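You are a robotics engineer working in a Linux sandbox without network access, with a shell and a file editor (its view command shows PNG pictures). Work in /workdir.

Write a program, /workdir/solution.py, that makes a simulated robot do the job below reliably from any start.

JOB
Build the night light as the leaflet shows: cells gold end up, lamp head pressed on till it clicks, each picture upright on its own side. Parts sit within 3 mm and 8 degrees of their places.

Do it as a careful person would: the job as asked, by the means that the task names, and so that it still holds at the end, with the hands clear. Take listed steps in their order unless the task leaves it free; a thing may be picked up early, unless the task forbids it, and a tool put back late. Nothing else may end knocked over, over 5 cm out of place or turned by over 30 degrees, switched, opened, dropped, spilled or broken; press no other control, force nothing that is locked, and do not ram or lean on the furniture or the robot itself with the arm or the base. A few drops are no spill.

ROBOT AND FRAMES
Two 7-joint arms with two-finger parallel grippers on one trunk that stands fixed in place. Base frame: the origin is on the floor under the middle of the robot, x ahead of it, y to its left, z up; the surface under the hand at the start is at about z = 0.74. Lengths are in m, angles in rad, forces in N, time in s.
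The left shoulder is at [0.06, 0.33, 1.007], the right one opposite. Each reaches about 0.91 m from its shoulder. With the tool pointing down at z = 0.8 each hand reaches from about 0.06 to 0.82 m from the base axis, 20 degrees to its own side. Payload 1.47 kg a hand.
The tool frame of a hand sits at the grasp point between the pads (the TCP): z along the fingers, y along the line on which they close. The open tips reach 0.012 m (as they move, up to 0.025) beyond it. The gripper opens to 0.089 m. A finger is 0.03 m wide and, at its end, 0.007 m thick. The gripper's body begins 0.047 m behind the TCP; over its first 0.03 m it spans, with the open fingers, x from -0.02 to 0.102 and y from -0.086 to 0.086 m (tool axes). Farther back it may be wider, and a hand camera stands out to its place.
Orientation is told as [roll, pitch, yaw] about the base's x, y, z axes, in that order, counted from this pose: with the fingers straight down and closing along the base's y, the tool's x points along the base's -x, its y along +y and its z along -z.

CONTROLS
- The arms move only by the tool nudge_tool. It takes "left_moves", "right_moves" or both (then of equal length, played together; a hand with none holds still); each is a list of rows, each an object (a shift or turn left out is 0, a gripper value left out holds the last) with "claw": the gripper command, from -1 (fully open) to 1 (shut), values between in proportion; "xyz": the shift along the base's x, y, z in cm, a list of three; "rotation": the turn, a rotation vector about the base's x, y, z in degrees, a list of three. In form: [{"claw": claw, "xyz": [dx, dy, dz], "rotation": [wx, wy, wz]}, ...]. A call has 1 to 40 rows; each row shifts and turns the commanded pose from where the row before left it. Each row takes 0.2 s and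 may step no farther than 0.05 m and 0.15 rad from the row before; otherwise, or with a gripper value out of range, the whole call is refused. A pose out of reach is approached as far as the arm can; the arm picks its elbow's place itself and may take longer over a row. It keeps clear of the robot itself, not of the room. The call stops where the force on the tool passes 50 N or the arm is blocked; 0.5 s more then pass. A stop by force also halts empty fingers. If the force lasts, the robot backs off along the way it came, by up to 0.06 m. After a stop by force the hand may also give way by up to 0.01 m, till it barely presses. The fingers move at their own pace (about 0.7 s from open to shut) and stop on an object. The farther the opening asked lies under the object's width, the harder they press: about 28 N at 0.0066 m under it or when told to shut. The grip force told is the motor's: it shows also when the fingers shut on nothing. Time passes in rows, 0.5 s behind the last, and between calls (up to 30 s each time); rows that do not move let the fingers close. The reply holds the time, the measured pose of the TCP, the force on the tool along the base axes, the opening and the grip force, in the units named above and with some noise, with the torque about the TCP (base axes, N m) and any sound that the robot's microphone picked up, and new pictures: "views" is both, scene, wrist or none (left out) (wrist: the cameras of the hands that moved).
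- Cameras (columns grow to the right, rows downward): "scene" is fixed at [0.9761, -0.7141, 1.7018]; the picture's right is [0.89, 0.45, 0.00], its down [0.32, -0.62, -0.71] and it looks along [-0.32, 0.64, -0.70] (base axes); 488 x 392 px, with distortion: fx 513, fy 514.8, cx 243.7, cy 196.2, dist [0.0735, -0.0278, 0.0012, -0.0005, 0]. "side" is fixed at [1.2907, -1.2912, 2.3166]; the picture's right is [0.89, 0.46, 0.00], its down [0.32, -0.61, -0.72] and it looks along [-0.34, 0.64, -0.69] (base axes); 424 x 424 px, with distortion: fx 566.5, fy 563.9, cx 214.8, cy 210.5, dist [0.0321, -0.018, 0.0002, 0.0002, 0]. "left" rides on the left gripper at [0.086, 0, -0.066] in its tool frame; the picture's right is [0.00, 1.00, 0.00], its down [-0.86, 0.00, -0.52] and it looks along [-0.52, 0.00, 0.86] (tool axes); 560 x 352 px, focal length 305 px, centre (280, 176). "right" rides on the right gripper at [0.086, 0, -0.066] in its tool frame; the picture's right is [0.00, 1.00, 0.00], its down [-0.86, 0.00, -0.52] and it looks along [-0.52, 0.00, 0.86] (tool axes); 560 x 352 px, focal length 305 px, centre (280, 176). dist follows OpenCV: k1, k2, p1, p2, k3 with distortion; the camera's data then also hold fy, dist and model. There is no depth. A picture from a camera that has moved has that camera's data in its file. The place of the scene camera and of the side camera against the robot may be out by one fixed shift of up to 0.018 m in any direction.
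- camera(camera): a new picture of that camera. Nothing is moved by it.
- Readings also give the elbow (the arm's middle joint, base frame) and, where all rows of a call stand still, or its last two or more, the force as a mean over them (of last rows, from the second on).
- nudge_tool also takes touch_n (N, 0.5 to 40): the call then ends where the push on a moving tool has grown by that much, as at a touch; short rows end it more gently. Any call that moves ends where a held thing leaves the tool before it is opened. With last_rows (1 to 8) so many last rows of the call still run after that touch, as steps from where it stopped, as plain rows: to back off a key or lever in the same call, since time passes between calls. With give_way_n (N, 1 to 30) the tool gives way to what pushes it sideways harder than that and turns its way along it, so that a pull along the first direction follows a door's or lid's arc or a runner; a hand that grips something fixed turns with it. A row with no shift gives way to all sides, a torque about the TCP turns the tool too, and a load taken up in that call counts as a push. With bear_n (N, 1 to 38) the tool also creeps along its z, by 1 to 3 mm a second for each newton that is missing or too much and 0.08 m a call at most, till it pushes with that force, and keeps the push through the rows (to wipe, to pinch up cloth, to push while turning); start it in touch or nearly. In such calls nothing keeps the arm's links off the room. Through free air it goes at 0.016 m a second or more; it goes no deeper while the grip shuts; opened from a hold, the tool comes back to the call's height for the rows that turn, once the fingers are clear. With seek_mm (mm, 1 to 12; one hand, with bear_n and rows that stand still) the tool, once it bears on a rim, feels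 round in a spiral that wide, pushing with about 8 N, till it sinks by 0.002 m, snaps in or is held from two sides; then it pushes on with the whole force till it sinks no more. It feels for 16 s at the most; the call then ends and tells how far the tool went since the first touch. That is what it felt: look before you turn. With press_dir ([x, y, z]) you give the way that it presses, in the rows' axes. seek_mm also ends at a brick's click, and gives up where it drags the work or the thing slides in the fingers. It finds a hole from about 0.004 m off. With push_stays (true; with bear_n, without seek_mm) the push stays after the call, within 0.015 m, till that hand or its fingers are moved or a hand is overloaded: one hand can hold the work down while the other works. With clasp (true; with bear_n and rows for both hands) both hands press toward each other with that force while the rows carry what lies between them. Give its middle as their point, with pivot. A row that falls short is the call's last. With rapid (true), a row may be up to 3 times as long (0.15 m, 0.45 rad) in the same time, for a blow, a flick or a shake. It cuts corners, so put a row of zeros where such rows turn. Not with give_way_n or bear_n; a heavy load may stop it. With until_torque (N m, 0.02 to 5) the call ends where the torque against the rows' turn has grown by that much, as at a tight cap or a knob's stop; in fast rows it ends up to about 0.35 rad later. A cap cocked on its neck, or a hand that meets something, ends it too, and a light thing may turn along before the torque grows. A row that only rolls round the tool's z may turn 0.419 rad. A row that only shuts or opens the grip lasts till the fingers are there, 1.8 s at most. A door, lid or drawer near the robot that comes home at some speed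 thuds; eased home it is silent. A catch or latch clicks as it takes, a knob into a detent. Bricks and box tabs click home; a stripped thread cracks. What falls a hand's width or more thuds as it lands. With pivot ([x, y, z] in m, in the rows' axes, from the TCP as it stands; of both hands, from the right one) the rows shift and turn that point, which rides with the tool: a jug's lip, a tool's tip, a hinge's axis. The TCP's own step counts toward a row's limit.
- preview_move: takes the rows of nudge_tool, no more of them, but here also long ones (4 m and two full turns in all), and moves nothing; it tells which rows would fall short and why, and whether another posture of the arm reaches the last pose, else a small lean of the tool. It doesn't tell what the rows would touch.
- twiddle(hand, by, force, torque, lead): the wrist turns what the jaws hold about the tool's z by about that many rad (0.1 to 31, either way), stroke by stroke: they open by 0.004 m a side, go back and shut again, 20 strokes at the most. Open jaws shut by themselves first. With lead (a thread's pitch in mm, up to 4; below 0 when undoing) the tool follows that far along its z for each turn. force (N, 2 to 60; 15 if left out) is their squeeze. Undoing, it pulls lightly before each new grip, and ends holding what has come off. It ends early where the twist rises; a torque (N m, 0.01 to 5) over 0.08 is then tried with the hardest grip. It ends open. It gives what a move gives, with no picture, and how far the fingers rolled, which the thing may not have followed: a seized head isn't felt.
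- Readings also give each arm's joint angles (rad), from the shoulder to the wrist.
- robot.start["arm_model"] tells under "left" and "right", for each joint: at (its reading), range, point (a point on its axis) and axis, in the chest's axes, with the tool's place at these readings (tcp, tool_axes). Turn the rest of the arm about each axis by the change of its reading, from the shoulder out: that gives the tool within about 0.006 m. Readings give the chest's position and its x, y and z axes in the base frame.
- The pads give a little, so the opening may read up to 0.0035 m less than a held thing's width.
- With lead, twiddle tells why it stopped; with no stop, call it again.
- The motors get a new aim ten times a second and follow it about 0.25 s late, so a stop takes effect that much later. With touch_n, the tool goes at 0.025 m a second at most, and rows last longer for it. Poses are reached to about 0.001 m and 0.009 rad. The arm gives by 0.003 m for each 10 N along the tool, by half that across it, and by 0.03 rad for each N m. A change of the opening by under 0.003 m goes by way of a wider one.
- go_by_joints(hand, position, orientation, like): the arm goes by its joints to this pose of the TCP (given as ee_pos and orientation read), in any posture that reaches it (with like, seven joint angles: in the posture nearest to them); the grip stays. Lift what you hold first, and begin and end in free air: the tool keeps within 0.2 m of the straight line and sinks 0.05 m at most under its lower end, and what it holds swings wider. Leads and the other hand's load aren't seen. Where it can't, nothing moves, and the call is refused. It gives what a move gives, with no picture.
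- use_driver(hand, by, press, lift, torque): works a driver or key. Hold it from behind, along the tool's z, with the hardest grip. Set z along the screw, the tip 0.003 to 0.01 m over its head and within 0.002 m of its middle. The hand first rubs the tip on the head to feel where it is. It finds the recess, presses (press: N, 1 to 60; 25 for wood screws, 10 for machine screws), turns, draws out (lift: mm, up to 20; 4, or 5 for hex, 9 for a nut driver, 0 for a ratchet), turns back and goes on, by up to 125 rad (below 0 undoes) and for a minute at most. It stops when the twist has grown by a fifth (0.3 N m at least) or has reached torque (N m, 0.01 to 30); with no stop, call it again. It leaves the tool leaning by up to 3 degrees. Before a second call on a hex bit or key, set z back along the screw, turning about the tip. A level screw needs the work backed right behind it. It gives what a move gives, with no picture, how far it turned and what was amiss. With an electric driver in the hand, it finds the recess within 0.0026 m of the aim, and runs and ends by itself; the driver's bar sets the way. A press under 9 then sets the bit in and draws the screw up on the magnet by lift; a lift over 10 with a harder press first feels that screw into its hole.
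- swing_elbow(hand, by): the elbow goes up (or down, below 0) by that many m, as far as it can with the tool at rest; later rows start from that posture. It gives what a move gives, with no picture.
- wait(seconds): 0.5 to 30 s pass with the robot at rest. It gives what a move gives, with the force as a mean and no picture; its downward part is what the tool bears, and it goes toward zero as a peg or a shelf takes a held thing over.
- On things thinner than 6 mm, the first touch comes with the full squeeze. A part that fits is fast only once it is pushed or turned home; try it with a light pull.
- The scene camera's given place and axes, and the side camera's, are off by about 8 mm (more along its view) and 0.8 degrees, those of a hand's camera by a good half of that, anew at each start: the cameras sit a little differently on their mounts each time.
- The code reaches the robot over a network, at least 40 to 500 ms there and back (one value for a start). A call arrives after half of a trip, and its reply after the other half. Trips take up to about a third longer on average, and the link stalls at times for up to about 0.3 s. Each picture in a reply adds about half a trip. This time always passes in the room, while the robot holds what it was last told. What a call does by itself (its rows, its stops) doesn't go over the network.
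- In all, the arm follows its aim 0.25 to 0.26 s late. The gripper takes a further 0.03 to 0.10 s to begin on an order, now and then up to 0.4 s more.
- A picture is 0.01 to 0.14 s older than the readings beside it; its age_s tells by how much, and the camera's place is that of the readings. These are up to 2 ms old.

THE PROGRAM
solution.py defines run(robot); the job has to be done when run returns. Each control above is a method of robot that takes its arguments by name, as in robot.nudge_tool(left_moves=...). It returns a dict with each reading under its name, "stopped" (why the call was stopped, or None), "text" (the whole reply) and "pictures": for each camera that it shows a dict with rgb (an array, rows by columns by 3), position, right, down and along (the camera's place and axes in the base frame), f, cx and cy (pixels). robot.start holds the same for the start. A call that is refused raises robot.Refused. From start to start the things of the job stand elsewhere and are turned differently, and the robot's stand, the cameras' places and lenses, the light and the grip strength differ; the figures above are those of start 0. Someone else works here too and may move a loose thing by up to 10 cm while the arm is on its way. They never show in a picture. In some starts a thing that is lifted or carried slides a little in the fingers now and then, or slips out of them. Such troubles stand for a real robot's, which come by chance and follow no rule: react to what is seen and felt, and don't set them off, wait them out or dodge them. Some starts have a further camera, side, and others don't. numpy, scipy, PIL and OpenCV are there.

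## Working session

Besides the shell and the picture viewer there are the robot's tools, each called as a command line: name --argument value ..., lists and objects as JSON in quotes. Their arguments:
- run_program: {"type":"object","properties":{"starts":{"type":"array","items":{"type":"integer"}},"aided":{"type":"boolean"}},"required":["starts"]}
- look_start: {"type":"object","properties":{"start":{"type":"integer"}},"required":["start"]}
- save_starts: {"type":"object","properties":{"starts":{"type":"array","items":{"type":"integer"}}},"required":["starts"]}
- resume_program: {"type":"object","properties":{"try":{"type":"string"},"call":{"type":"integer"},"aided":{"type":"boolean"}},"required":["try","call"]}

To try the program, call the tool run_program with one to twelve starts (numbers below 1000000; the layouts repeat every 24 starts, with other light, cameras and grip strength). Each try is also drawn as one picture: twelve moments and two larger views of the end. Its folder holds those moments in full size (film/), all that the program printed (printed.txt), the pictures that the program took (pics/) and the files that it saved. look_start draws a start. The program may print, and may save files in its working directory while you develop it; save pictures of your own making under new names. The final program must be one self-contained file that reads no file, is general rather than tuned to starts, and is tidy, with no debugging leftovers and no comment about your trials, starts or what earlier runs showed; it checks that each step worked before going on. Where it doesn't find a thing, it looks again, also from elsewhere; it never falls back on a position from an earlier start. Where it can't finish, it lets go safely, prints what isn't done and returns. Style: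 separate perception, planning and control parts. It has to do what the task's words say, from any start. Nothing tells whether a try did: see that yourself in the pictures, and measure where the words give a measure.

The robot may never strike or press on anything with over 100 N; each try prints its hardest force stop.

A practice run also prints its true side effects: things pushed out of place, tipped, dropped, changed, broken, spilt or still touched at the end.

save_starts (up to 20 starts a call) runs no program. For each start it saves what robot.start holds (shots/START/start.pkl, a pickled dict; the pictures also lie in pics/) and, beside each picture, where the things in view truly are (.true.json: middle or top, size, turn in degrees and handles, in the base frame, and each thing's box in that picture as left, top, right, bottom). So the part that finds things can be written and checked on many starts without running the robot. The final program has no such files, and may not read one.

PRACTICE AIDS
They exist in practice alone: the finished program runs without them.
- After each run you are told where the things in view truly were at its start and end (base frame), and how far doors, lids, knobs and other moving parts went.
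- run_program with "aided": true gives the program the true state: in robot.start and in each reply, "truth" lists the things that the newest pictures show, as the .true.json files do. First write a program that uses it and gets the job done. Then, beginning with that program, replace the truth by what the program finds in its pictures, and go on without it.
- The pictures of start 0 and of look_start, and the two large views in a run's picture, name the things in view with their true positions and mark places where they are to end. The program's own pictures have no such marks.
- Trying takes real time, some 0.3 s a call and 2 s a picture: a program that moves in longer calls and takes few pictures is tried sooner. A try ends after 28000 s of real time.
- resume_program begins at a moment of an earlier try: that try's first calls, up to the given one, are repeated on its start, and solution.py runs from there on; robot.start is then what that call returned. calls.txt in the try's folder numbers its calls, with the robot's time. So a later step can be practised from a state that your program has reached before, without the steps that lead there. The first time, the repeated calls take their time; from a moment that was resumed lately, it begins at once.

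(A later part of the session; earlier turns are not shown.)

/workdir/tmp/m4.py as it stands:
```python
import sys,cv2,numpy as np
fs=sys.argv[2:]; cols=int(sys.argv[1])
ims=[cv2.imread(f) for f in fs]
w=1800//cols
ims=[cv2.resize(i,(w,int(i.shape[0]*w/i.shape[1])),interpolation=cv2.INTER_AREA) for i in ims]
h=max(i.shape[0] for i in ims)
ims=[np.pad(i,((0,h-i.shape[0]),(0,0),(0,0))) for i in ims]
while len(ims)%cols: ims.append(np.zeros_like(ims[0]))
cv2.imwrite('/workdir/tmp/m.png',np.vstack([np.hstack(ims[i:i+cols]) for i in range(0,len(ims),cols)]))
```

```bash
cd /workdir && cat src/g_move.py src/f_hand.py
```

```text
# ----------------------------------------------------------------------------
# Control: moving about and looking
# ----------------------------------------------------------------------------

MOUNT_SPREAD = np.array([0.004, 0.004, 0.008, 0.008, 0.008, 0.008])


class Moved(Setback):
    """A thing was found at another place."""


class Workplace:
    """Both hands and what they know of the table."""

    def __init__(self, robot):
        self.robot, self.kit = robot, Kit()
        self.eyes = Eyes(self.kit)
        self.hands = [Hand(robot, name) for name in HANDS]
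        self.planner = Planner(self.kit, self.hands)
        self.usual_support = {}     # for things that are hard to see
        self.knocked = {}           # parts that may be pushed askew, each with the part that fell against it

    # Moving

    def go(self, hand, target, watch=None):
        """Takes the hand to a pose, after the other one has made way."""
        if not hand.active:
            for other in self.hands:
                if other is not hand:
                    self.park(other)
            hand.active = True
        self.travel(hand, target, watch)

    def park(self, hand):
        target = pose((0.33, np.sign(hand.arm.shoulder[1]) * 0.45, 1.09), tool_rotation(np.pi))
        if norm(hand.tool - target).max() > 0.02:
            self.travel(hand, target)
        hand.active = False

    def travel(self, hand, target, watch=None):
        """Goes up, across and down. Before it goes lower than the top of watch, it looks that this is in its place."""
        hand.ease()
        here, body, obstacles = hand.tool, hand.body(), self.planner.obstacles()
        dip = watch.top() + 8 * MM - lowest(placed(body, target)) if watch else 0
        way = route(hand.arm, obstacles, body, here, target, hand.read("joint angles"), target[2, 3] + dip)
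        if way is None:
            raise Setback(f"there is no free way for the {hand.name} arm")
        if way[0] is not here:
            hand.move(way[0])
        hand.swing(way[1])
        if dip > 15 * MM:
            self.follow(hand.look(), watch)
        if way[1] is not target:
            hand.move(target, **({"touch_n": 8} if hand.held else {}))

    # Looking

    def look_from(self, hand, target):
        self.go(hand, target)
        if not hand.held:
            hand.set_opening(FULL_OPENING)
        return hand.look()

    def look_down(self, hand, spot, height):
        arm = hand.arm
        azimuth = arm.azimuth(spot)
        R = tool_rotation(azimuth + np.pi, np.radians(31))
        for distance in np.arange(max(norm((spot - arm.shoulder)[:2]), 0.42), 0.3, -0.02):
            eye = np.r_[arm.shoulder[:2] + distance * np.array([np.cos(azimuth), np.sin(azimuth)]), height]
            target = pose(eye - R @ CAMERA_MOUNT[:3, 3], R)
            if arm.strain(target) < 0.5:
                break
        return self.look_from(hand, target)

    def look_around(self, hand, point, distance=0.2):
        """Views of a point from several sides, as far as the hand gets there."""
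        views, obstacles = [], self.planner.obstacles()
        body = hand.body(None if hand.held else FULL_OPENING)
        for turned in (-1.9, 0.0, 1.9):
            heading = hand.arm.azimuth(point) + np.pi + turned
            for tilt, far in itertools.product((0, 20, 40), (distance, distance + 0.05, distance + 0.1)):
                R = tool_rotation(heading, np.radians(tilt if turned == 0 else 0))
                target = pose(point - R @ apply(CAMERA_MOUNT, Z * far), R)
                if hand.arm.strain(target) < 0.7 and obstacles.clearance(placed(body, target)) > 0.02:
                    views.append(self.look_from(hand, target))
                    break
        return views

    def nearest_hand(self, point):
        return min(self.hands, key=lambda hand: norm((point - hand.arm.shoulder)[:2]) - 0.1 * hand.active)

    def find(self, thing, centre, radius, views):
        """Searches the views for a thing on the table, adding views from other places till it is found."""
        for x, y in ((0, 0), (-1, 1), (-1, -1), (1, -1), (1, 1), (0, 0)):
            if len(views) > 1:
                before, confidence = thing.pose, self.eyes.search(views, thing, centre, radius)
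                log("search", thing.name, confidence, thing.pose[:3, 3])
                if confidence > FOUND:
                    return
                thing.pose = before
            spot = centre + np.array([x, y, 0]) * radius / 2
            views.append(self.look_down(self.nearest_hand(spot), spot, 1.15))
        raise Setback(f"the {thing.name} was not found")

    def follow(self, view, thing):
        """Measures a thing on the table again. If it is not there, looks for it and raises Moved."""
        middle, support = thing.middle, self.eyes.refit([view], thing)
        if support is None or support >= min(IN_PLACE, 0.85 * self.usual_support.get(thing, 1)):
            return
        show(self, view, "gone")
        if thing in self.kit.parts:
            thing.lose()
            self.recover(thing)
        else:
            self.find(thing, middle, 0.16, [])
        if norm(thing.middle - middle) < 4 * MM:
            self.usual_support[thing] = support
        raise Moved(f"the {thing.name} keeps moving")

    def examine(self, part, views=(), fallen=False, enough=MADE_OUT):
        """Measures a part from close by and says whether it is there; if not, it counts as lost."""
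        views = list(views) + self.look_around(self.nearest_hand(part.middle), part.middle)
        part.attach(None, part.pose)
        confidence = self.eyes.make_out(views, part) if fallen else self.eyes.snug(views, part, rough=True)
        if part.kind == "post" and self.eyes.find_grooves(views, part):
            confidence = self.eyes.snug(views, part)
        log("examined", part.name, confidence, part.middle, part.pose[:3, 2])
        self.eyes.settle(part)
        log("settled", part.parent and part.parent.name, part.middle, part.pose[:3, 2])
        for view in views[-3:]: show(self, view, "examined")
        if confidence < (FOUND if part.parent else enough):
            part.lose()
        return part.pose is not None

    def check_others(self, views, fallen, spot):
        """Notes the parts that another one has knocked when it fell at that spot."""
        for part in self.kit.parts:
            exposed = part is not fallen and part.pose is not None and not self.kit.shut_in(part)
            if exposed and norm((part.middle - spot)[:2]) < 0.25:
                support, count = self.eyes.support(views, part)
                log("other", part.name, support, count)
                if support < 0.5 and count > 80:
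                    holder, place = part.parent, part.local
                    if not self.examine(part, views[-4:]):
                        part.attach(holder, place)
                    elif part.parent:
                        continue
                    self.knocked[part] = fallen

    def recover(self, part):
        """Looks for a lost part, first where it was last seen and then all around."""
        centre, views = apply(part.last_seen, part.shape.middle) * (1, 1, 0) + Z * TABLE, []
        shifts = (0, 0), (-0.1, 0.1), (-0.1, -0.1), (0.1, -0.1), (0.1, 0.1), (0, 0.25), (0, -0.25)
        for (x, y), enough in zip(shifts, np.linspace(MADE_OUT, FOUND, len(shifts))):
            spot = centre + (x, y, 0)
            new = self.look_around(self.nearest_hand(spot), spot, 0.34)
            views += new + [self.look_down(self.nearest_hand(spot), spot, 1.13)]
            for view in views[-len(new) - 1:]: show(self, view, "lost")
            for holder in (self.kit.base, self.kit.tray, self.kit.rack):
                if (self.eyes.refit(views, holder, 0.5) or 1) < 0.5:
                    with contextlib.suppress(Setback):
                        self.find(holder, holder.middle, 0.16, views)
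            for guess in self.eyes.search_fallen(views, part, spot, 0.24)[:2]:
                part.pose = guess
                if self.examine(part, views[-4:], True, enough):
                    self.check_others(views, part, centre)
                    return
            if not x and not y:
                self.check_others(views, part, centre)
        part.last_seen = pose(centre)
        raise Setback(f"the {part.name} was not found")

    # The first survey

    def survey(self):
        """Finds all things and calibrates the hand cameras on them."""
        kit, scene = self.kit, self.robot.start["pictures"]["scene"]
        middle = scene["position"] + scene["along"] * (TABLE + 0.04 - scene["position"][2]) / scene["along"][2]
        for hand in self.hands:
            hand.rise(max(1.09 - hand.tool[2, 3], 0), 0.04)
        left, right = self.hands
        views = [self.look_down(hand, middle + (x, y, 0), 1.17)
                 for hand, x, y in ((left, -0.12, 0.1), (left, 0.1, 0.1), (right, -0.1, -0.15), (right, 0.12, -0.15))]
        for thing in kit.loose:
            self.find(thing, middle, 0.45, views)
        for hand in (right, left):
            views += self.look_around(hand, apply(kit.base.pose, Z * 0.02))
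        tray_middle = apply(kit.tray.pose, (0, 0.027, 0.09))
        views += self.look_around(self.nearest_hand(tray_middle), tray_middle)
        spreads = {left.camera: np.r_[MOUNT_SPREAD, 0, 0, 0.002],
                   right.camera: np.r_[MOUNT_SPREAD, 0.002, 0.002, 0.002]}
        marks = kit.base, kit.frame, kit.tray, kit.rack
        for _ in range(3):
            if self.eyes.calibrate(views, marks, spreads) > IN_PLACE:
                break
        self.eyes.find_tab(views)
        self.eyes.sort_panels(views)
        for post in kit.posts:
            self.eyes.find_grooves(views, post, presumed=0.3)
        self.eyes.fit(views, {thing: self.eyes.resting(thing) for thing in marks}, spreads)
        for hand in self.hands:
            hand.mount.pose = hand.tool
            log("camera", hand.name, hand.camera.error * 1000)
        for thing in (kit.lamp, kit.roof):
            self.eyes.locate(views, thing, reach=9 * MM)
        self.find(kit.leaflet, middle, 0.45, views)
        for thing in kit.loose:  # dev
            log("found", thing.name, thing.pose[:3, 3], np.degrees(yaw_of(thing.pose)), self.eyes.confidence(views, thing))
        feet = [apply(thing.pose, thing.shape.surface) for thing in kit.loose if thing is not kit.leaflet]
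        feet.append(apply(kit.leaflet.pose, grid((-0.2, 0.2), [0], [0])))
        kit.area = cv2.convexHull(np.float32(np.vstack(feet)[:, :2]))[:, 0]

# ----------------------------------------------------------------------------
# Control: one arm with its gripper and camera
# ----------------------------------------------------------------------------

FULL_OPENING = 89 * MM
STILL = {"xyz": [0.0, 0.0, 0.0]}
GIVE = 0.8 * MM     # how far the arm stays behind its command for each newton that it presses down with


class Setback(Exception):
    """A step did not go as planned."""


class Hand:
    def __init__(self, robot, name):
        self.robot, self.name = robot, name
        self.arm, self.camera = Arm(robot.start, name), Camera()
        self.mount = Thing(name + " hand", Shape())    # what the hand holds rides on this
        self.bias = np.zeros(3)                        # from the readings to the camera's stated place
        self.active = False                            # whether it is the one at work
        self.grasp, self.grip_gap, self.sounds = None, 0.0, ""
        self.note(robot.start)

    def note(self, reply):
        self.reply = reply
        if self.name in (reply.get("pictures") or {}):
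            self.view = View(reply["pictures"][self.name], self.camera, self.gap, self.mount.children)
            self.bias += (self.view.tool - self.tool)[:3, 3]
        self.sounds += str(reply.get("heard", ""))
        part, before = self.held, self.mount.pose
        self.mount.pose = self.tool
        if part and self.gap < max(self.grip_gap - 5 * MM, self.grip_gap / 2):
            part.pose = shifted(part.pose, (before - self.tool)[:3, 3] * 0.6)
            part.lose()
            raise Setback(f"the {part.name} slipped out of the fingers")

    def read(self, key):
        return np.array(self.reply[f"{self.name}_{key}"], float)

    @property
    def tool(self):
        roll, tilt, heading = self.read("orientation")
        return pose(self.read("ee_pos") + self.bias + self.camera.offset, tool_rotation(heading, tilt, roll))

    @property
    def gap(self):
        return round(float(self.read("finger_gap")), 4)

    @property
    def push(self):
        """The force with which it presses down."""
        return self.read("mean force" if f"{self.name}_mean force" in self.reply else "ft_force")[2]

    @property
    def pads(self):
        return self.tool @ pose(Z * (finger_reach(self.gap) - 12 * MM))

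    @property
    def held(self):
        return self.mount.children[0] if self.mount.children else None

    def body(self, gap=None):
        """The solids of the hand and what it holds, in the tool frame."""
        solids = [finger_shape(gap or self.gap).solids, hand_shape(gap or self.gap).solids]
        return np.concatenate(solids + [thing.shape.at(thing.local) for thing in self.mount.children])

    def send(self, rows, **options):
        """Plays rows and returns why they were stopped, if they were."""
        for first in range(0, len(rows), 40):
            self.note(self.robot.nudge_tool(**{self.name + "_moves": rows[first:first + 40]}, **options))
            if self.reply["stopped"]:
                return self.reply["stopped"]
        return None

    def move(self, target, **options):
        """Goes straight to a tool pose."""
        self.ease()
        poses = [self.tool] + straight(self.tool, target)
        rows = [{"xyz": ((B - A)[:3, 3] * 100).tolist(),
                 "rotation": np.degrees(turn_vector(B[:3, :3] @ A[:3, :3].T)).tolist()}
                for A, B in zip(poses, poses[1:])]
        self.send(rows, **options)
        self.check_arrival(target)

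    def swing(self, target):
        """Goes to a tool pose by the joints, which also sets the elbow up again."""
        try:
            self.note(self.robot.go_by_joints(
                hand=self.name, position=(target[:3, 3] - self.bias - self.camera.offset).tolist(),
                orientation=tool_angles(target).tolist(), like=self.arm.posture(target)[0].tolist()))
        except self.robot.Refused:
            postures = np.linspace(self.arm.posture(self.tool)[0], self.arm.posture(target)[0], 10)
            for T in [self.arm.tool_at(joints) for joints in postures[1:-1]] + [target]:
                self.move(T)
        self.check_arrival(target)

    def check_arrival(self, target):
        if self.reply["stopped"] or norm((self.tool - target)[:3, 3]) > 10 * MM:
            raise Setback(f"the {self.name} arm fell short: {self.reply['stopped'] or 'out of reach'}")

    def rise(self, height, stride=5 * MM, up=Z, **options):
        """Goes straight up or down from where the tool is, in rows of that length."""
        shift = up * height + Z * GIVE * self.push * (self.push > 1.5)
        count = int(norm(shift) / stride) + 1
        return self.send([{"xyz": (shift * 100 / count).tolist()}] * count, **options)

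    def lower(self, height, entry, end, force):
        """Lowers what it holds from height to end, slowly about the entry and the end, till it meets that force."""
        rows, height = [], height - GIVE * self.push * (self.push > 1.5)
        while height > end + 0.1 * MM:
            fast = min(height - max(end, 0) - 10 * MM, 40 * MM) if height < entry - 10 * MM else 0
            step = min(max(fast, 1.5 * MM), height - end)
            rows.append({"xyz": [0.0, 0.0, -step * 100]})
            height -= step
        self.send(rows, touch_n=force)

    def ease(self):
        """Stops pressing."""
        if self.push > 2:
            self.rise(0)

    def trim(self, target, point, within=0.7 * MM):
        """Corrects the tool's pose until that point of its frame is close to where it should be."""
        for gain in (1.0, 0.7, 0.6, 0.5):
            error = apply(target, point) - apply(self.tool, point)
            twist = turn_vector(target[:3, :3] @ self.tool[:3, :3].T)
            if norm(error * [1, 1, 0.4]) < within and norm(twist) < 0.012:
                return
            R = turn(twist * gain * (norm(twist) > 0.006)) @ self.tool[:3, :3]
            self.move(pose(apply(self.tool, point) + gain * error - R @ point, R))

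    def look(self):
        self.send([STILL], views="wrist")
        return self.view

    def set_opening(self, opening):
        if abs(self.gap - opening) > 1.5 * MM:
            self.send([{"claw": claw_for(opening)}])

    def grip(self, part, width):
        """Shuts the fingers on a part and says whether they found its width."""
        self.send([{"claw": 1.0}])
        if not max(width - 4 * MM, width / 2) < self.gap < width + 3 * MM:
            return False
        self.grip_gap = self.gap
        part.attach(self.mount, inverse(self.tool) @ part.pose)
        return True

    def release(self, opening):
        self.ease()
        part = self.held
        if part:
            part.attach(None, part.pose)
        self.set_opening(opening)


def claw_for(opening):
    return float(np.clip(1 - 2 * opening / FULL_OPENING, -1, 1))
```

```bash
cd /workdir && python3 tmp/m4.py 3 runs/026_start197/film/0[2-9]*.png runs/026_start197/film/10*.png
```

```text
(no output)
```

View /workdir/tmp/m.png

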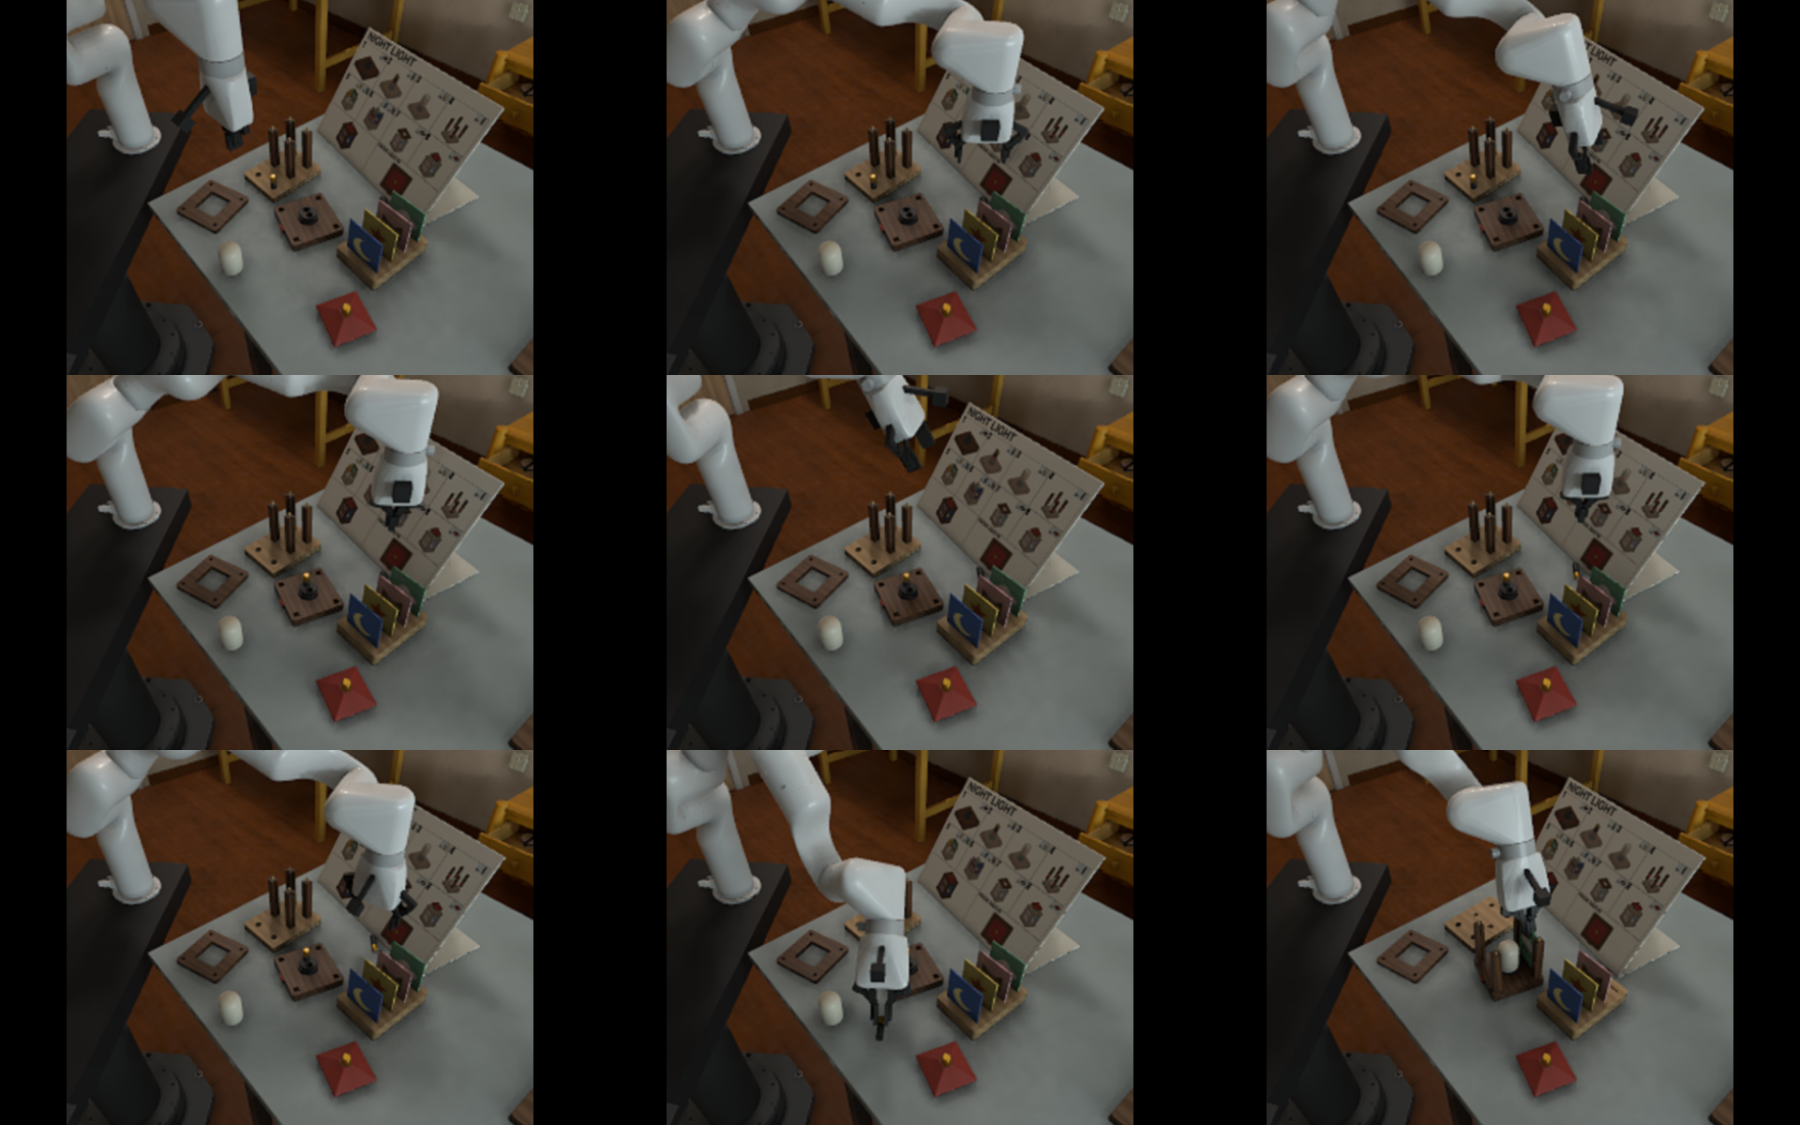

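```bash
cd /workdir && cat tmp/stress3.py; for s in 183 186 187; do echo == $s; grep -n -E "DROP|drop|SETBACK|^.{0,12}==" runs/025_start$s/log.txt | tail -n 14 | cut -c1-190; done
```

```text
# ---- deliberate drops, timed like the real ones, to practise the recovery ----
import zlib
PLAN = {}
_swing, _send, _grip = Hand.swing, Hand.send, Hand.grip
def _plan_grip(hand, part, width):
    ok = _grip(hand, part, width)
    if not PLAN:
        PLAN['rng'] = np.random.default_rng(zlib.crc32(np.array(hand.robot.start['pictures']['scene']['position']).round(3).tobytes()) + SALT)
    rng = PLAN['rng']; PLAN['phase'] = None
    if ok and not getattr(part, 'was_carried', False):
        part.was_carried = True
        if rng.random() < RATE.get(part.kind, 0): PLAN['phase'] = rng.choice(['look', 'rise', 'swing'], p=[.2, .3, .5])
    return ok
def _drop(hand, rows, k):
    part, grip, hand.grip_gap, phase, PLAN['phase'] = hand.held, hand.grip_gap, 0, PLAN['phase'], None
    rows = [dict(r) for r in rows]; rows[k]['claw'] = claw_for(grip + 0.012); before = hand.tool
    _send(hand, rows[:k + 4]); _send(hand, [STILL] * 4)
    log('DROP', part.name, phase, k, len(rows)); NOTED.append(f'DROP {part.kind} {phase}')
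    _send(hand, [{'claw': 1.0}])
    if phase == 'look' and abs(hand.gap - grip) < 0.002:
        hand.grip_gap = grip; log('REGRIPPED'); NOTED.append('regripped'); return
    part.pose = shifted(part.pose, (before - hand.tool)[:3, 3] * 0.4)
    part.lose()
    raise Setback(f'dropped')
def _drop_send(hand, rows, **options):
    if hand.held and PLAN.get('phase') == 'look' and 'views' in options: _drop(hand, rows, 0)
    if hand.held and PLAN.get('phase') == 'rise' and 'rotation' in rows[0]: _drop(hand, rows, int(PLAN['rng'].integers(len(rows))))
    return _send(hand, rows, **options)
def _drop_swing(hand, target):
    if hand.held and PLAN.get('phase'):
        q1 = hand.arm.posture(target)[0]; qa = hand.arm.posture(hand.tool)[0]
        P = [hand.arm.tool_at(qa + s * (q1 - qa)) for s in np.linspace(0, 1, 200)]
        way = np.cumsum([0] + [max(norm((B - A)[:3, 3]) / 0.025, norm(turn_vector(B[:3, :3] @ A[:3, :3].T)) / 0.12) for A, B in zip(P, P[1:])])
        P = [P[min(i, 199)] for i in np.searchsorted(way, np.arange(0, way[-1] + 1))]
        rows = [{"xyz": ((B - A)[:3, 3] * 100).tolist(), "rotation": np.degrees(turn_vector(B[:3, :3] @ A[:3, :3].T)).tolist()} for A, B in zip(P, P[1:])]
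        _drop(hand, rows, int(PLAN['rng'].integers(max(len(rows) * 2 // 3, 1))))
    _swing(hand, target)
Hand.swing, Hand.send, Hand.grip = _drop_swing, _drop_send, _plan_grip
SALT = 0
RATE = dict(cell=0.15, lamp=0.15, post=0.15, panel=0.22, frame=0.7, roof=0.5)
== 183
2154:SETBACK no grasp reaches both the roof and its place
2157:SETBACK no grasp reaches both the roof and its place
2160:SETBACK no grasp reaches both the roof and its place
2163:SETBACK no grasp reaches both the roof and its place
2166:SETBACK no grasp reaches both the roof and its place
2169:SETBACK no grasp reaches both the roof and its place
2172:SETBACK no grasp reaches both the roof and its place
2175:SETBACK no grasp reaches both the roof and its place
2178:SETBACK no grasp reaches both the roof and its place
2181:SETBACK no grasp reaches both the roof and its place
2184:SETBACK no grasp reaches both the roof and its place
2187:SETBACK no grasp reaches both the roof and its place
2190:SETBACK no grasp reaches both the roof and its place
2193:SETBACK no grasp reaches both the roof and its place
== 186
2690:SETBACK the roof was not found
2906:SETBACK the roof was not found
3122:SETBACK the roof was not found
3339:SETBACK the roof was not found
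3555:SETBACK the roof was not found
3771:SETBACK the roof was not found
3988:SETBACK the roof was not found
4204:SETBACK the roof was not found
4420:SETBACK the roof was not found
4636:SETBACK the roof was not found
4852:SETBACK the roof was not found
5069:SETBACK the roof was not found
5286:SETBACK the roof was not found
5503:SETBACK the roof was not found
== 187
1953:SETBACK the lamp was not found
2177:SETBACK the lamp was not found
2401:SETBACK the lamp was not found
2625:SETBACK the lamp was not found
2849:SETBACK the lamp was not found
3073:SETBACK the lamp was not found
3297:SETBACK the lamp was not found
3521:SETBACK the lamp was not found
3745:SETBACK the lamp was not found
3969:SETBACK the lamp was not found
4193:SETBACK the lamp was not found
4417:SETBACK the lamp was not found
4641:SETBACK the lamp was not found
4865:SETBACK the lamp was not found
```

```bash
cd /workdir && cat src/e_plan.py
```

```text
# ----------------------------------------------------------------------------
# Planning: grasps and paths
# ----------------------------------------------------------------------------

class Obstacles:
    """The surfaces of the things in the way, as points."""

    def __init__(self, things):
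        points = np.vstack([np.zeros((0, 3))] + [apply(thing.pose, thing.shape.surface) for thing in things])
        self.points = points[np.argsort(points[:, 2])]

    def clearance(self, solids, enough=25 * MM, table=True):
        """The least distance from the solids to anything, below 0 if they cut into it."""
        least = enough
        for frame, half, is_round in solids:
            centre, R = frame[:3, 3], frame[:3, :3]
            extent = np.abs(R) @ half
            if table:
                least = min(least, centre[2] - extent[2] - TABLE)
            extent += max(least, 0)
            near = self.points[np.searchsorted(self.points[:, 2], centre[2] - extent[2]):] - centre
            near = near[(np.abs(near[:, 0]) < extent[0]) & (np.abs(near[:, 1]) < extent[1])] @ R
            if len(near):
                out = np.abs(near) - half
                if is_round:
                    out = np.c_[norm(near[:, :2]) - half[0], out[:, 2]]
                least = min(least, np.min(norm(np.maximum(out, 0)) + np.minimum(out.max(1), 0)))
        return least


class Grasp:
    """A way to hold a part: the tool's pose on it, the width held, and the opening to come and go with.

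    In mm and degrees: the point of the part that lies between the pads, depth behind their tips and offset beside
    their middle; the play on each side when open; how far short of its seat on the base the part has to be let go.
    """

    def __init__(self, point, depth, width, play, heading=0, tilt=0, offset=0, cost=0.0, short=0):
        self.short = short * MM
        self.width, self.opening = width * MM, min(width + 2 * play, 89) * MM
        R = tool_rotation(np.radians(heading), np.radians(tilt))
        self.local = pose(np.array(point) * MM - R @ (offset * MM, 0, finger_reach(self.width) - depth * MM), R)
        self.cost = cost + (tilt / 35) ** 2 + abs(offset) / 40


Move = collections.namedtuple("Move", "part turned hand grasp holder place")
Drag = collections.namedtuple("Drag", "part hand start shift")


class Fit:
    """How a kind of part goes into its place. Heights are over its seat, in mm; forces in N."""

    def __init__(self, lift, hover, entry, safe, play, touch, force):
        self.lift = lift * MM       # lifts it out of its holder
        self.hover = hover * MM     # where it is aimed
        self.entry = entry * MM     # where it would meet the rim
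        self.safe = safe * MM       # this far in, it stays when let go
        self.play = play * MM       # how far beside the middle it still goes in
        self.touch, self.force = touch, force   # to stop at on the rim, and once it is in


FITS = {"cell": Fit(24, 28, 18, 9, 1.0, 7, 8), "lamp": Fit(20, 49, 39, 26, 2.0, 7, 20),
        "post": Fit(24, 22, 13, 7, 1.0, 9, 9), "panel": Fit(34, 128, 110, 40, 0.8, 4, 9),
        "frame": Fit(20, 19, 9, 5, 1.5, 5, 9), "roof": Fit(20, 20, 10, 5, 1.2, 6, 9)}
HOLDER_FITS = {"cell": Fit(24, 22, 12, 7, 1.0, 6, 6), "post": Fit(24, 22, 12, 7, 1.0, 8, 8),
               "panel": Fit(34, 36, 24, 12, 0.8, 4, 6)}
PRESS_POINTS = {"cell": 50 * Z, "lamp": 63 * Z, "post": 119 * Z, "panel": 109 * Z,
                "frame": 45 * Y + 11 * Z, "roof": 46.5 * Z}
APPROACH = 40 * MM      # the last straight stretch down to a grasp
OVERSHOOT = 6 * MM      # how far beyond its seat a part is sent, so that it is felt to arrive
BRUSHING = 20           # a move in which the fingers may brush against something costs at least this
NO_OUTLOOK = 8          # the cost of a stopover from which no single move leads on
FINGER = 15.5           # half a finger's width, in mm
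TILTS = (0, -12, 12, 24, 35, 45, 55)
DRAG_POINTS = (15, 0), (0, 0), (35, 0), (20, 25), (20, -25), (-20, 0)   # ahead of and beside a part's middle, in mm


def grasps_for(kind):
    if kind == "cell":
        return [Grasp((0, 0, 38), 10, 14, 6, 0, tilt, offset) for tilt in TILTS for offset in (0, -7, 7)]
    if kind == "lamp":
        return [Grasp((0, 0, 39), 12, 46, 8, 0, tilt) for tilt in TILTS]
    if kind == "post":
        return [Grasp((0, 0, 95), 15, 18, 6, heading, tilt) for tilt in TILTS for heading in (0, 90, 180, 270)]
    if kind == "panel":
        by_faces = [Grasp((x, 0, 96), 13, 3, 7, 0, tilt, cost=x / 40) for tilt in TILTS for x in (0, 14)]
        return by_faces + [Grasp((0, 0, 102), 7, 84, 3, 90, tilt, cost=0.6, short=28 + tilt / 5)
                           for tilt in (0, 12, 22, 27, 30, 34, 40)]
    if kind == "frame":
        return [Grasp((0, 45.5, 6), 4, 31, 7, heading) for heading in (0, 180)]
    return [Grasp((0, 0, 39.5), 7, 17.4, 7, heading, tilt) for tilt in TILTS for heading in (0, 22.5, 45, 67.5)]


def side_grasp(z, bite, width, play, heading, tilt, cost, short=0):
    """A grasp from the side whose fingers end bite beyond the part's axis, so that the part may lie on the table."""
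    lean, side = np.cos(np.radians(tilt)), np.sign(tilt)
    offset = FINGER * np.clip(2 * lean, -1, 1)
    point = turn(Z * np.radians(heading)) @ (-side * (bite - FINGER * abs(lean) + offset * lean), 0, z)
    grasp = Grasp(point, 0, width, play, heading, tilt, side * offset, short=short)
    grasp.cost = 1 + cost + ((abs(tilt) - 50) / 40) ** 2
    return grasp


def pinches():
    """Grasps on a panel's faces all along its edges, and with the side of the pads at its corners."""
    edges = [((x, 0, z), outwards, 0) for x in range(-36, 37, 12) for z, outwards in ((109, 0), (0, 180))]
    edges += [((42 * side, 0, z), 90 * side, 0) for z in range(6, 104, 12) for side in (1, -1)]
    for side in (1, -1):
        aside = 11.5 * side
        edges += [((38 * side, 0, 109), 0, aside), ((38 * side, 0, 0), 180, -aside),
                  ((42 * side, 0, 105), 90 * side, -aside), ((42 * side, 0, 4), 90 * side, aside)]
    grasps, slants, bites = [], range(-60, 61, 20), ((16, 5), (9, 3))
    for (point, outwards, offset), slant, (bite, play) in itertools.product(edges, slants, bites):
        x, _, z = point - turn(Y * np.radians(outwards)) @ Z * bite / 2
        tilt = wrap(outwards + slant, 360)
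        grasps.append(Grasp((x, 0, z), bite / 2, 3, play, 0, tilt, offset, short=128 - z + abs(tilt) / 5))
        grasps[-1].cost = 8 / bite + (slant / 60) ** 2 + (tilt / 90) ** 2 + (abs(x) + 109 - z + 5 * abs(offset)) / 60
    return grasps


@functools.cache
def rescue_grasps_for(kind):
    """Further grasps, for a part that lies or leans."""
    tilts = [side * tilt for tilt in (45, 55, 65, 90, 115, 135) for side in (1, -1)]
    if kind == "cell":
        return [side_grasp(z, 6, 14, play, 0, tilt, abs(z - 40) / 50 + 1 / play)
                for z in (40, 32, 20, 10) for play in (5, 2.5) for tilt in tilts]
    if kind == "lamp":
        return [side_grasp(z, 14, 46, 6, 0, tilt, abs(z - 40) / 50) for z in (40, 25) for tilt in tilts]
    if kind == "post":
        return [side_grasp(z, 8, 18, play, heading, tilt, abs(z - 80) / 60 + 1 / play) for z in (100, 80, 60, 35, 8)
                for play in (5, 2.5) for heading in (0, 90, 180, 270) for tilt in tilts]
    if kind == "panel":
        return pinches() + [side_grasp(z, bite, 84, 3, 90, tilt, abs(z - 100) / 60 + 1 / bite, 128 - z + abs(tilt) / 5)
                            for z in (100, 80, 55, 25) for bite in (1.8, 6) for tilt in tilts]
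    if kind == "frame":
        return [Grasp((x, 45.5, 6), 4, 31, 5, heading, tilt, cost=abs(x) / 20)
                for x in (0, -10, 10) for heading in (0, 180) for tilt in (0, 20, -20, 40, -40, 55)]
    return [Grasp((20 * side, 0, 12), 8, 84, 3, 0, side * tilt) for tilt in range(30, 160, 15) for side in (1, -1)]


def way_up(tool):
    """The direction nearest to straight up that leaves what is between the fingers there."""
    return unit(Z - tool[:3, 1] * tool[2, 1])


def crowding(obstacles, grasp, tool):
    """The cost of how near the hand comes to other things at a tool pose; infinite if it is too near."""
    if abs(tool[2, 1]) > 0.7 or lowest(finger_shape(grasp.width).at(tool)) < TABLE - 0.8 * MM:
        return np.inf
    fingers, body = 5 * MM, 18 * MM
    for height in (0, APPROACH / 3, APPROACH * 2 / 3):
        T = shifted(tool, way_up(tool) * height)
        fingers = obstacles.clearance(finger_shape(grasp.width, grasp.opening).at(T), fingers, table=False)
        body = obstacles.clearance(hand_shape(grasp.opening).at(T), body) if fingers > -2.5 * MM else 0
        if body < 5 * MM:
            return np.inf
    brushes = fingers < 1.2 * MM
    if brushes and obstacles.clearance(jaws_shape(grasp.opening).at(tool), MM, table=False) < 0:
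        return np.inf
    return (1 - fingers / (5 * MM)) ** 2 * (2 * BRUSHING if brushes else 1) + (1 - body / (18 * MM)) ** 2


def best_stance(arm, obstacles, grasp, poses, lift, affordable):
    """Of the poses that a part may have, the best for grasping it and going straight up: its cost and index."""
    tools = poses @ grasp.local
    strains = arm.strain(tools) + arm.strain(shifted(tools, Z * lift))
    best = np.inf, None
    for k in np.argsort(strains):
        if strains[k] >= min(best[0], affordable):
            break
        cost = strains[k] + crowding(obstacles, grasp, tools[k])
        if cost < best[0]:
            best = cost, k
    return best


def free_spots(obstacles, area, radius, count=8):
    """Points within a convex outline on the table with at least that much room around them, the roomiest first."""
    low, high = area.min(0), area.max(0)
    spots = grid(np.arange(low[0], high[0], 0.015), np.arange(low[1], high[1], 0.015), [TABLE])
    inside = np.array([cv2.pointPolygonTest(area, tuple(spot[:2]), True) for spot in spots])
    room = np.minimum(cKDTree(obstacles.points[:, :2]).query(spots[:, :2])[0], 2 * inside)
    found = []
    for k in np.argsort(-room):
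        if room[k] > radius and all(norm(spots[k] - other) > 0.05 for other in found):
            found.append(spots[k])
    return found[:count]


def lying_poses(part, spot, heading):
    """The poses in which a part lies at a spot with its top towards heading, and those from which it tips there."""
    shape = part.shape
    rolls = {"panel": (1, 3), "post": range(4)}.get(part.kind, (0, 2))
    lying = pose(spot, turn(Z * heading) @ turn(Y * np.pi / 2))
    flat = np.array([on_table(shape, lying @ seat(0, 0, 0, k) @ pose(-shape.middle)) for k in rolls])
    hinges = [(np.array(point) * MM, np.array(axis) * np.radians(55) * side) for side in (1, -1)
              for point, axis in (((0, 0, 0), X), ((0, 0, 109), X), ((42, 0, 0), Z), ((-42, 0, 0), Z))]
    tipped = [T @ about(*hinge) for T in flat for hinge in hinges] if part.kind == "panel" else []
    return flat, np.array([on_table(shape, T) for T in tipped if apply(T, shape.middle)[2] > TABLE + 0.01])


def drag_shifts(part, others, area):
    """Level shifts along which a part runs into nothing, each with the room that it then has."""
    surface, solids = apply(part.pose, part.shape.surface), solids_of(others)
    around, buried = cKDTree(Obstacles(others).points[:, :2]), within(surface, solids).sum()
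    shifts = [0 * Z]
    for direction in ring(1, 0, 24):
        outwards = direction[:2] @ (area.mean(0) - part.middle[:2]) < 0
        for steps in range(1, 17):
            shift = direction * steps * 10 * MM
            outside = cv2.pointPolygonTest(area, tuple((part.middle + shift)[:2]), True) < 0.02
            if within(surface + shift, solids).sum() > buried + 3 or outside and outwards:
                break
            if steps % 2 == 0:
                shifts.append(shift)
    return [(shift, np.minimum(around.query((surface + shift)[:, :2])[0], 0.05).mean()) for shift in shifts]


def lowest(solids):
    return np.min(solids["frame"][:, 2, 3] - (np.abs(solids["frame"][:, 2, :3]) * solids["half"]).sum(1))


def route(arm, obstacles, body, A, B, joints, arrival=0.0):
    """A way from A to B that keeps the body (solids in the tool frame) clear, or None.

    It goes straight up to a first pose, by the joints to a second, no lower than arrival, and straight down;
    those two poses are returned.
    """

    def room(T):
        return obstacles.clearance(placed(body, T))

    def raised(T, height):
        if height < T[2, 3] + 5 * MM:
            return T
        inward = unit((arm.shoulder - T[:3, 3]) * [1, 1, 0])
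        options = np.array([shifted(T, Z * (height - T[2, 3]) + inward * step) for step in np.arange(0, 0.3, 0.01)])
        return options[np.argmax(arm.strain(options) < max(arm.strain(T), 0.8))]

    def is_free(T, widening):
        return room(T) >= min([22 * MM] + [gap + widening * norm((T - end)[:3, 3]) for gap, end in ends]) - 2 * MM

    ends, touching = [(room(T), T) for T in (A, B)], room(A) < 2 * MM
    for height in np.arange(min(A[2, 3], B[2, 3]), 1.25, 0.02):
        first, second = raised(A, height), raised(B, max(height, arrival))
        start, end = joints + wrap(arm.posture(first)[0] - arm.posture(A)[0]), arm.posture(second)[0]
        count = int(np.abs(end - start) @ (35, 35, 35, 25, 15, 15, 6)) + 2
        if (all(T is origin or np.isfinite(arm.strain(T)) for T, origin in ((first, A), (second, B)))
                and all(is_free(arm.tool_at(q), 0.15) for q in np.linspace(start, end, count)[1:-1])
                and all(is_free(T, 0) for T in straight(A, first, 0.02) * (not touching) + straight(B, second, 0.02))):
            return first, second
    return None


def next_aim(misses, play):
    """Where to aim beside a hole's measured place, given the offsets at which the part met the rim."""
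    if not misses:
        return np.zeros(3)
    steps = np.arange(-16, 17) * 0.25 * MM
    offsets = grid(steps, steps, [0])

    def enters(aim):
        return 1 / (1 + (norm(offsets - aim) / play) ** 6)

    chance = 1 / (1 + (norm(offsets) / MM) ** 2) ** 2
    for miss in misses:
        chance *= 1 - 0.9 * enters(miss * [1, 1, 0])
    return max(offsets[::2], key=lambda aim: chance @ enters(aim))
```

```bash
cd /workdir && for s in 183 186 187; do echo == $s; n=$(grep -n "DROP" runs/025_start$s/log.txt | tail -1 | cut -d: -f1); sed -n "$((n-14)),$((n+12))p" runs/025_start$s/log.txt | cut -c1-200; done
```

```text
== 183
follow roof [ 0.5845 -0.2879 -0.    ] 0.1547 0.8136 156
   shown 84 pick
      #348 r 1r [ 2.3 -1.  -0.6]   -> [ 727.7 -321.3  837.2] F [-0.9  0.  -0.1] g 0.0318  t 792 
      #349 r 8r [ -0.   -0.  -39.7]  {'touch_n': 4} -> [ 728.8 -321.8  797.4] F [-0.4 -0.2  0.5] g 0.0318  t 794.6 
      #350 r 1r [-1.6 -0.2  0.1]   -> [ 727.3 -322.   797.3] F [0.6 0.9 0.5] g 0.0318  t 795.8 
      #351 r 1r [0 0 0] (1)  -> [ 727.4 -322.   797.3] F [ 0.  -0.2 -0.1] g 0.0183  t 797.2 
gripped 0.0183 [-0.08  0.04 57.15] [ 0.    0.   57.33]
      #352 r 5r [ 0.  0. 20.]   -> [ 727.6 -322.4  816.5] F [ 0.7 -0.5 -1. ] g 0.0183  t 799.1 
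      #353 r 1r [0. 0. 0.]  {'views': 'wrist'} -> [ 727.  -322.6  816.8] F [-0.2  0.7 -0.6] g 0.0183  t 800.3 
in hand [-0.9326 -0.277   0.04  ] [-0.1081 -0.0529  0.0671] (0.8854 157)
   shown 85 held
      #354 r 5r [  0.   0. 160.]   -> [ 726.5 -322.2  976. ] F [-0.3  0.  -0.7] g 0.0183  t 802.9 
      #355 r 10r [-83.1 234.3   1.1] (0.3191)  -> [643.2 -87.9 979. ] F [ 0.1 -0.3 -0.3] g 0.0309  t 805.9 heard: thud
      #356 r 4r [0. 0. 0.]   -> [643.1 -87.4 978.7] F [ 0.2 -0.1 -0.1] g 0.0309  t 807.6 heard: thud
DROP roof swing 6 11
      #357 r 1r [0 0 0] (1)  -> [643.1 -87.4 978.7] F [ 0.1 -0.4 -0.1] g 0  t 809.2 
SETBACK dropped
STEP call 357
      #358 r 0r [0 0 0]  go_by_joints e[-0.2  0.3 -0. ] q[0.1  0.5  0.   1.38 0.   1.27 1.76] -> [ 668.7 -270.   965.3] F [ 0.2  0.3 -0.3] g 0  t 812.5 
      #359 r 1r [0 0 0] (-1)  -> [ 668.9 -270.6  965. ] F [ 0.  -0.1 -0.1] g 0.0886  t 814.3 
      #360 r 1r [0. 0. 0.]  {'views': 'wrist'} -> [ 668.9 -270.6  965. ] F [-0.1  0.1 -0.2] g 0.0886  t 815.5 
      #361 r 0r [0 0 0]  go_by_joints e[-0.4  0.3  0.7] q[ 0.24  0.33  0.    1.69 -0.    0.77  0.01] -> [ 684.1 -178.3  983.1] F [ 0.6 -0.4 -0.9] g 0.0886  t 818.9 
      #362 r 1r [0. 0. 0.]  {'views': 'wrist'} -> [ 684.1 -178.1  982. ] F [-0.4  0.   0.1] g 0.0886  t 820.1 
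      #363 r 0r [0 0 0]  go_by_joints e[-0.  -0.4  0.3] q[ 0.38  0.5  -0.01  1.37  0.    1.27 -1.76] -> [ 629.  -105.3  965.7] F [-0.3  0.9 -1. ] g 0.0886  t 823.6 
      #364 r 1r [0. 0. 0.]  {'views': 'wrist'} -> [ 628.9 -105.4  965.7] F [-0.2 -0.2  0.2] g 0.0886  t 824.8 
      #365 r 0r [0 0 0]  go_by_joints e[-0.4 -0.2  0. ] q[ 0.28  0.04 -0.05  2.03  0.    0.53  0.  ] -> [ 638.1 -190.4 1029.5] F [-0.8  0.4  0.1] g 0.0886  t 828.2 
      #366 r 1r [0. 0. 0.]  {'views': 'wrist'} -> [ 638.2 -190.1 1029.5] F [-0.1  0.  -0.3] g 0.0886  t 829.5 
== 186
      #454 r 1r [0 0 0] (0.2944)  -> [ 686.7 -252.3  837.1] F [-0.  -0.1 -0.1] g 0.0318  t 920.2 
      #455 r 1r [0. 0. 0.]  {'views': 'wrist'} -> [ 686.7 -252.4  837.1] F [ 0.2 -0.1 -0.2] g 0.0318  t 921.1 
follow roof [ 0.532   0.0439 -0.    ] -0.0634 0.9145 149
   shown 112 pick
      #456 r 8r [  0.   -0.  -39.5]  {'touch_n': 4} -> [ 687.6 -251.5  798. ] F [-1.  -0.9  0.4] g 0.0318  t 923.6 
      #457 r 1r [0 0 0] (1)  -> [ 687.8 -252.   797.8] F [-0.3 -0.   0. ] g 0.0178  t 924.7 
gripped 0.0178 [-0.63 -0.01 57.52] [ 0.    0.   57.33]
      #458 r 5r [-0.  0. 20.]   -> [ 686.7 -253.2  818.2] F [-0.6 -0.1 -1.1] g 0.0178  t 926.5 
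      #459 r 1r [0. 0. 0.]  {'views': 'wrist'} -> [ 686.6 -253.3  818. ] F [-0.4 -0.1 -0.7] g 0.0178  t 927.4 
in hand [-0.0894  0.2589 -0.0897] [ 0.0898  0.0963 -0.0132] (0.8674 150)
   shown 113 held
      #460 r 5r [  0.   0. 160.]   -> [ 688.3 -253.5  974.9] F [-0.2  1.  -0.5] g 0.0178  t 929.4 
      #461 r 9r [-61.4 215.6   2.4] (0.3303)  -> [624.3 -37.1 979.5] F [-0.5  0.2  0.1] g 0.03  t 931.9 heard: thud, thud
      #462 r 4r [0. 0. 0.]   -> [624.2 -37.  979.5] F [-0.1 -0.1  0. ] g 0.03  t 933.4 
DROP roof swing 5 12
      #463 r 1r [0 0 0] (1)  -> [624.2 -37.1 979.5] F [0.  0.1 0.2] g 0  t 934.8 
SETBACK dropped
STEP call 463
      #464 r 0r [0 0 0]  go_by_joints e[-0.1 -0.3  0.2] q[ 0.2   0.45 -0.01  1.44  0.    1.25  1.75] -> [ 650.2 -214.   965.6] F [-0.2  0.2  0.1] g 0  t 937.5 
      #465 r 1r [0 0 0] (-1)  -> [ 650.1 -213.8  965.4] F [ 0.  -0.   0.2] g 0.088  t 939 
      #466 r 1r [0. 0. 0.]  {'views': 'wrist'} -> [ 650.1 -213.8  965.4] F [ 0.1 -0.2 -0. ] g 0.088  t 939.9 
      #467 r 0r [0 0 0]  go_by_joints e[0.2 0.3 0.4] q[ 0.31  0.29  0.03  1.74 -0.01  0.76  0.01] -> [ 656.3 -120.8  982.4] F [-0.6  0.  -1. ] g 0.088  t 943 
      #468 r 1r [0. 0. 0.]  {'views': 'wrist'} -> [ 656.3 -121.   982.4] F [ 0.2 -0.4  0.2] g 0.088  t 944 
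      #469 r 0r [0 0 0]  go_by_joints e[-0.5  0.2 -0.3] q[ 0.46  0.45  0.03  1.44 -0.01  1.25 -1.75] -> [593.8 -53.5 964.8] F [ 0.7 -1.   0.1] g 0.088  t 946.9 
      #470 r 1r [0. 0. 0.]  {'views': 'wrist'} -> [593.9 -53.6 964.6] F [ 0.1  0.1 -0. ] g 0.088  t 947.8 
      #471 r 0r [0 0 0]  go_by_joints e[-0.4  0.1 -0.1] q[ 0.41  0.01 -0.08  2.07 -0.    0.52  0.  ] -> [ 612.  -137.1 1028.9] F [0.6 0.  0. ] g 0.088  t 950.8 
      #472 r 1r [0. 0. 0.]  {'views': 'wrist'} -> [ 612.1 -136.8 1029. ] F [-0.3  0.2  0.2] g 0.088  t 951.7 
== 187
      #72 r 1r [0 0 0] (-0.3933)  -> [ 552.7 -236.3  831.9] F [-0.1 -0.1 -0. ] g 0.062  t 171.2 
      #73 r 1r [0. 0. 0.]  {'views': 'wrist'} -> [ 552.8 -236.4  831.9] F [-0.   0.1  0. ] g 0.062  t 172.4 
follow lamp [0.2076 0.0604 0.    ] 6.056e-12 0.9886 88
   shown 11 pick
      #74 r 1r [ 3.2 -0.8  0.8]   -> [ 556.8 -237.2  833.3] F [-0.7 -0.5 -0.6] g 0.062  t 173.8 
      #75 r 9r [  0.   -0.  -40.6]  {'touch_n': 4} -> [ 556.8 -237.5  792.1] F [ 0.1  0.4 -1. ] g 0.062  t 176.6 
      #76 r 1r [0 0 0] (1)  -> [ 556.7 -237.4  792.4] F [ 0.2 -0.1  0. ] g 0.0453  t 178.6 
gripped 0.0453 [-0.71 -0.37 49.37] [ 0.    0.   49.63]
      #77 r 5r [-0.  0. 20.]   -> [ 557.  -236.7  812.6] F [ 1.1 -0.2 -0.1] g 0.0453  t 180.6 
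      #78 r 1r [0. 0. 0.]  {'views': 'wrist'} -> [ 556.9 -236.7  812.1] F [-0.1  0.  -0.7] g 0.0453  t 181.7 
in hand [-0.2424  0.3682  0.1838] [-0.0238  0.0099  0.0061] (0.9516 78)
   shown 12 held
      #79 r 3r [ 0.  0. 80.] (-0.2876)  -> [ 556.8 -236.6  892.8] F [-0.3 -0.2 -0.3] g 0.0569  t 184.2 heard: thud
      #80 r 4r [0. 0. 0.]   -> [ 556.8 -236.7  892.6] F [ 0.2  0.1 -0.1] g 0.0569  t 186 heard: thud
DROP lamp rise 2 3
      #81 r 1r [0 0 0] (1)  -> [ 556.8 -236.7  892.6] F [-0.2  0.   0. ] g 0  t 187.7 
SETBACK dropped
STEP call 81
      #82 r 0r [0 0 0]  go_by_joints e[0.2 0.  0.1] q[ 0.17  0.05 -0.16  1.98  0.01  1.11  1.72] -> [ 543.7 -325.5  967.7] F [-1.1  0.5 -0.1] g 0  t 190.8 
      #83 r 1r [0 0 0] (-1)  -> [ 543.8 -325.3  967.5] F [0.  0.  0.2] g 0.0882  t 192.6 
      #84 r 1r [0. 0. 0.]  {'views': 'wrist'} -> [ 543.8 -325.3  967.5] F [ 0.1 -0.1 -0. ] g 0.0882  t 193.9 
      #85 r 0r [0 0 0]  go_by_joints e[-0.1  0.1 -0.5] q[ 0.17  0.42  0.01  1.48 -0.01  1.24  0.  ] -> [ 642.8 -222.8  967.3] F [0.3 0.4 0.3] g 0.0882  t 197.3 
      #86 r 1r [0. 0. 0.]  {'views': 'wrist'} -> [ 642.6 -222.7  967.4] F [-0.2 -0.2  0.3] g 0.0882  t 198.5 
      #87 r 0r [0 0 0]  go_by_joints e[0.1 0.9 0.4] q[ 0.28  0.05  0.09  1.98 -0.01  1.11 -1.72] -> [ 512.7 -158.5  968.1] F [-0.1  0.2 -0.1] g 0.0882  t 201.8 
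      #88 r 1r [0. 0. 0.]  {'views': 'wrist'} -> [ 513.1 -158.8  968. ] F [0.  0.4 0.1] g 0.0882  t 202.9 
      #89 r 0r [0 0 0]  go_by_joints e[-0.6  0.   0.3] q[ 0.18 -0.41  0.01  2.47  0.01  0.54 -0.  ] -> [ 514.3 -243.4 1032.1] F [ 0.1  0.  -0.4] g 0.0882  t 206.2 
      #90 r 1r [0. 0. 0.]  {'views': 'wrist'} -> [ 514.5 -243.2 1032.2] F [-0.4  0.4 -0.2] g 0.0882  t 207.4 
```

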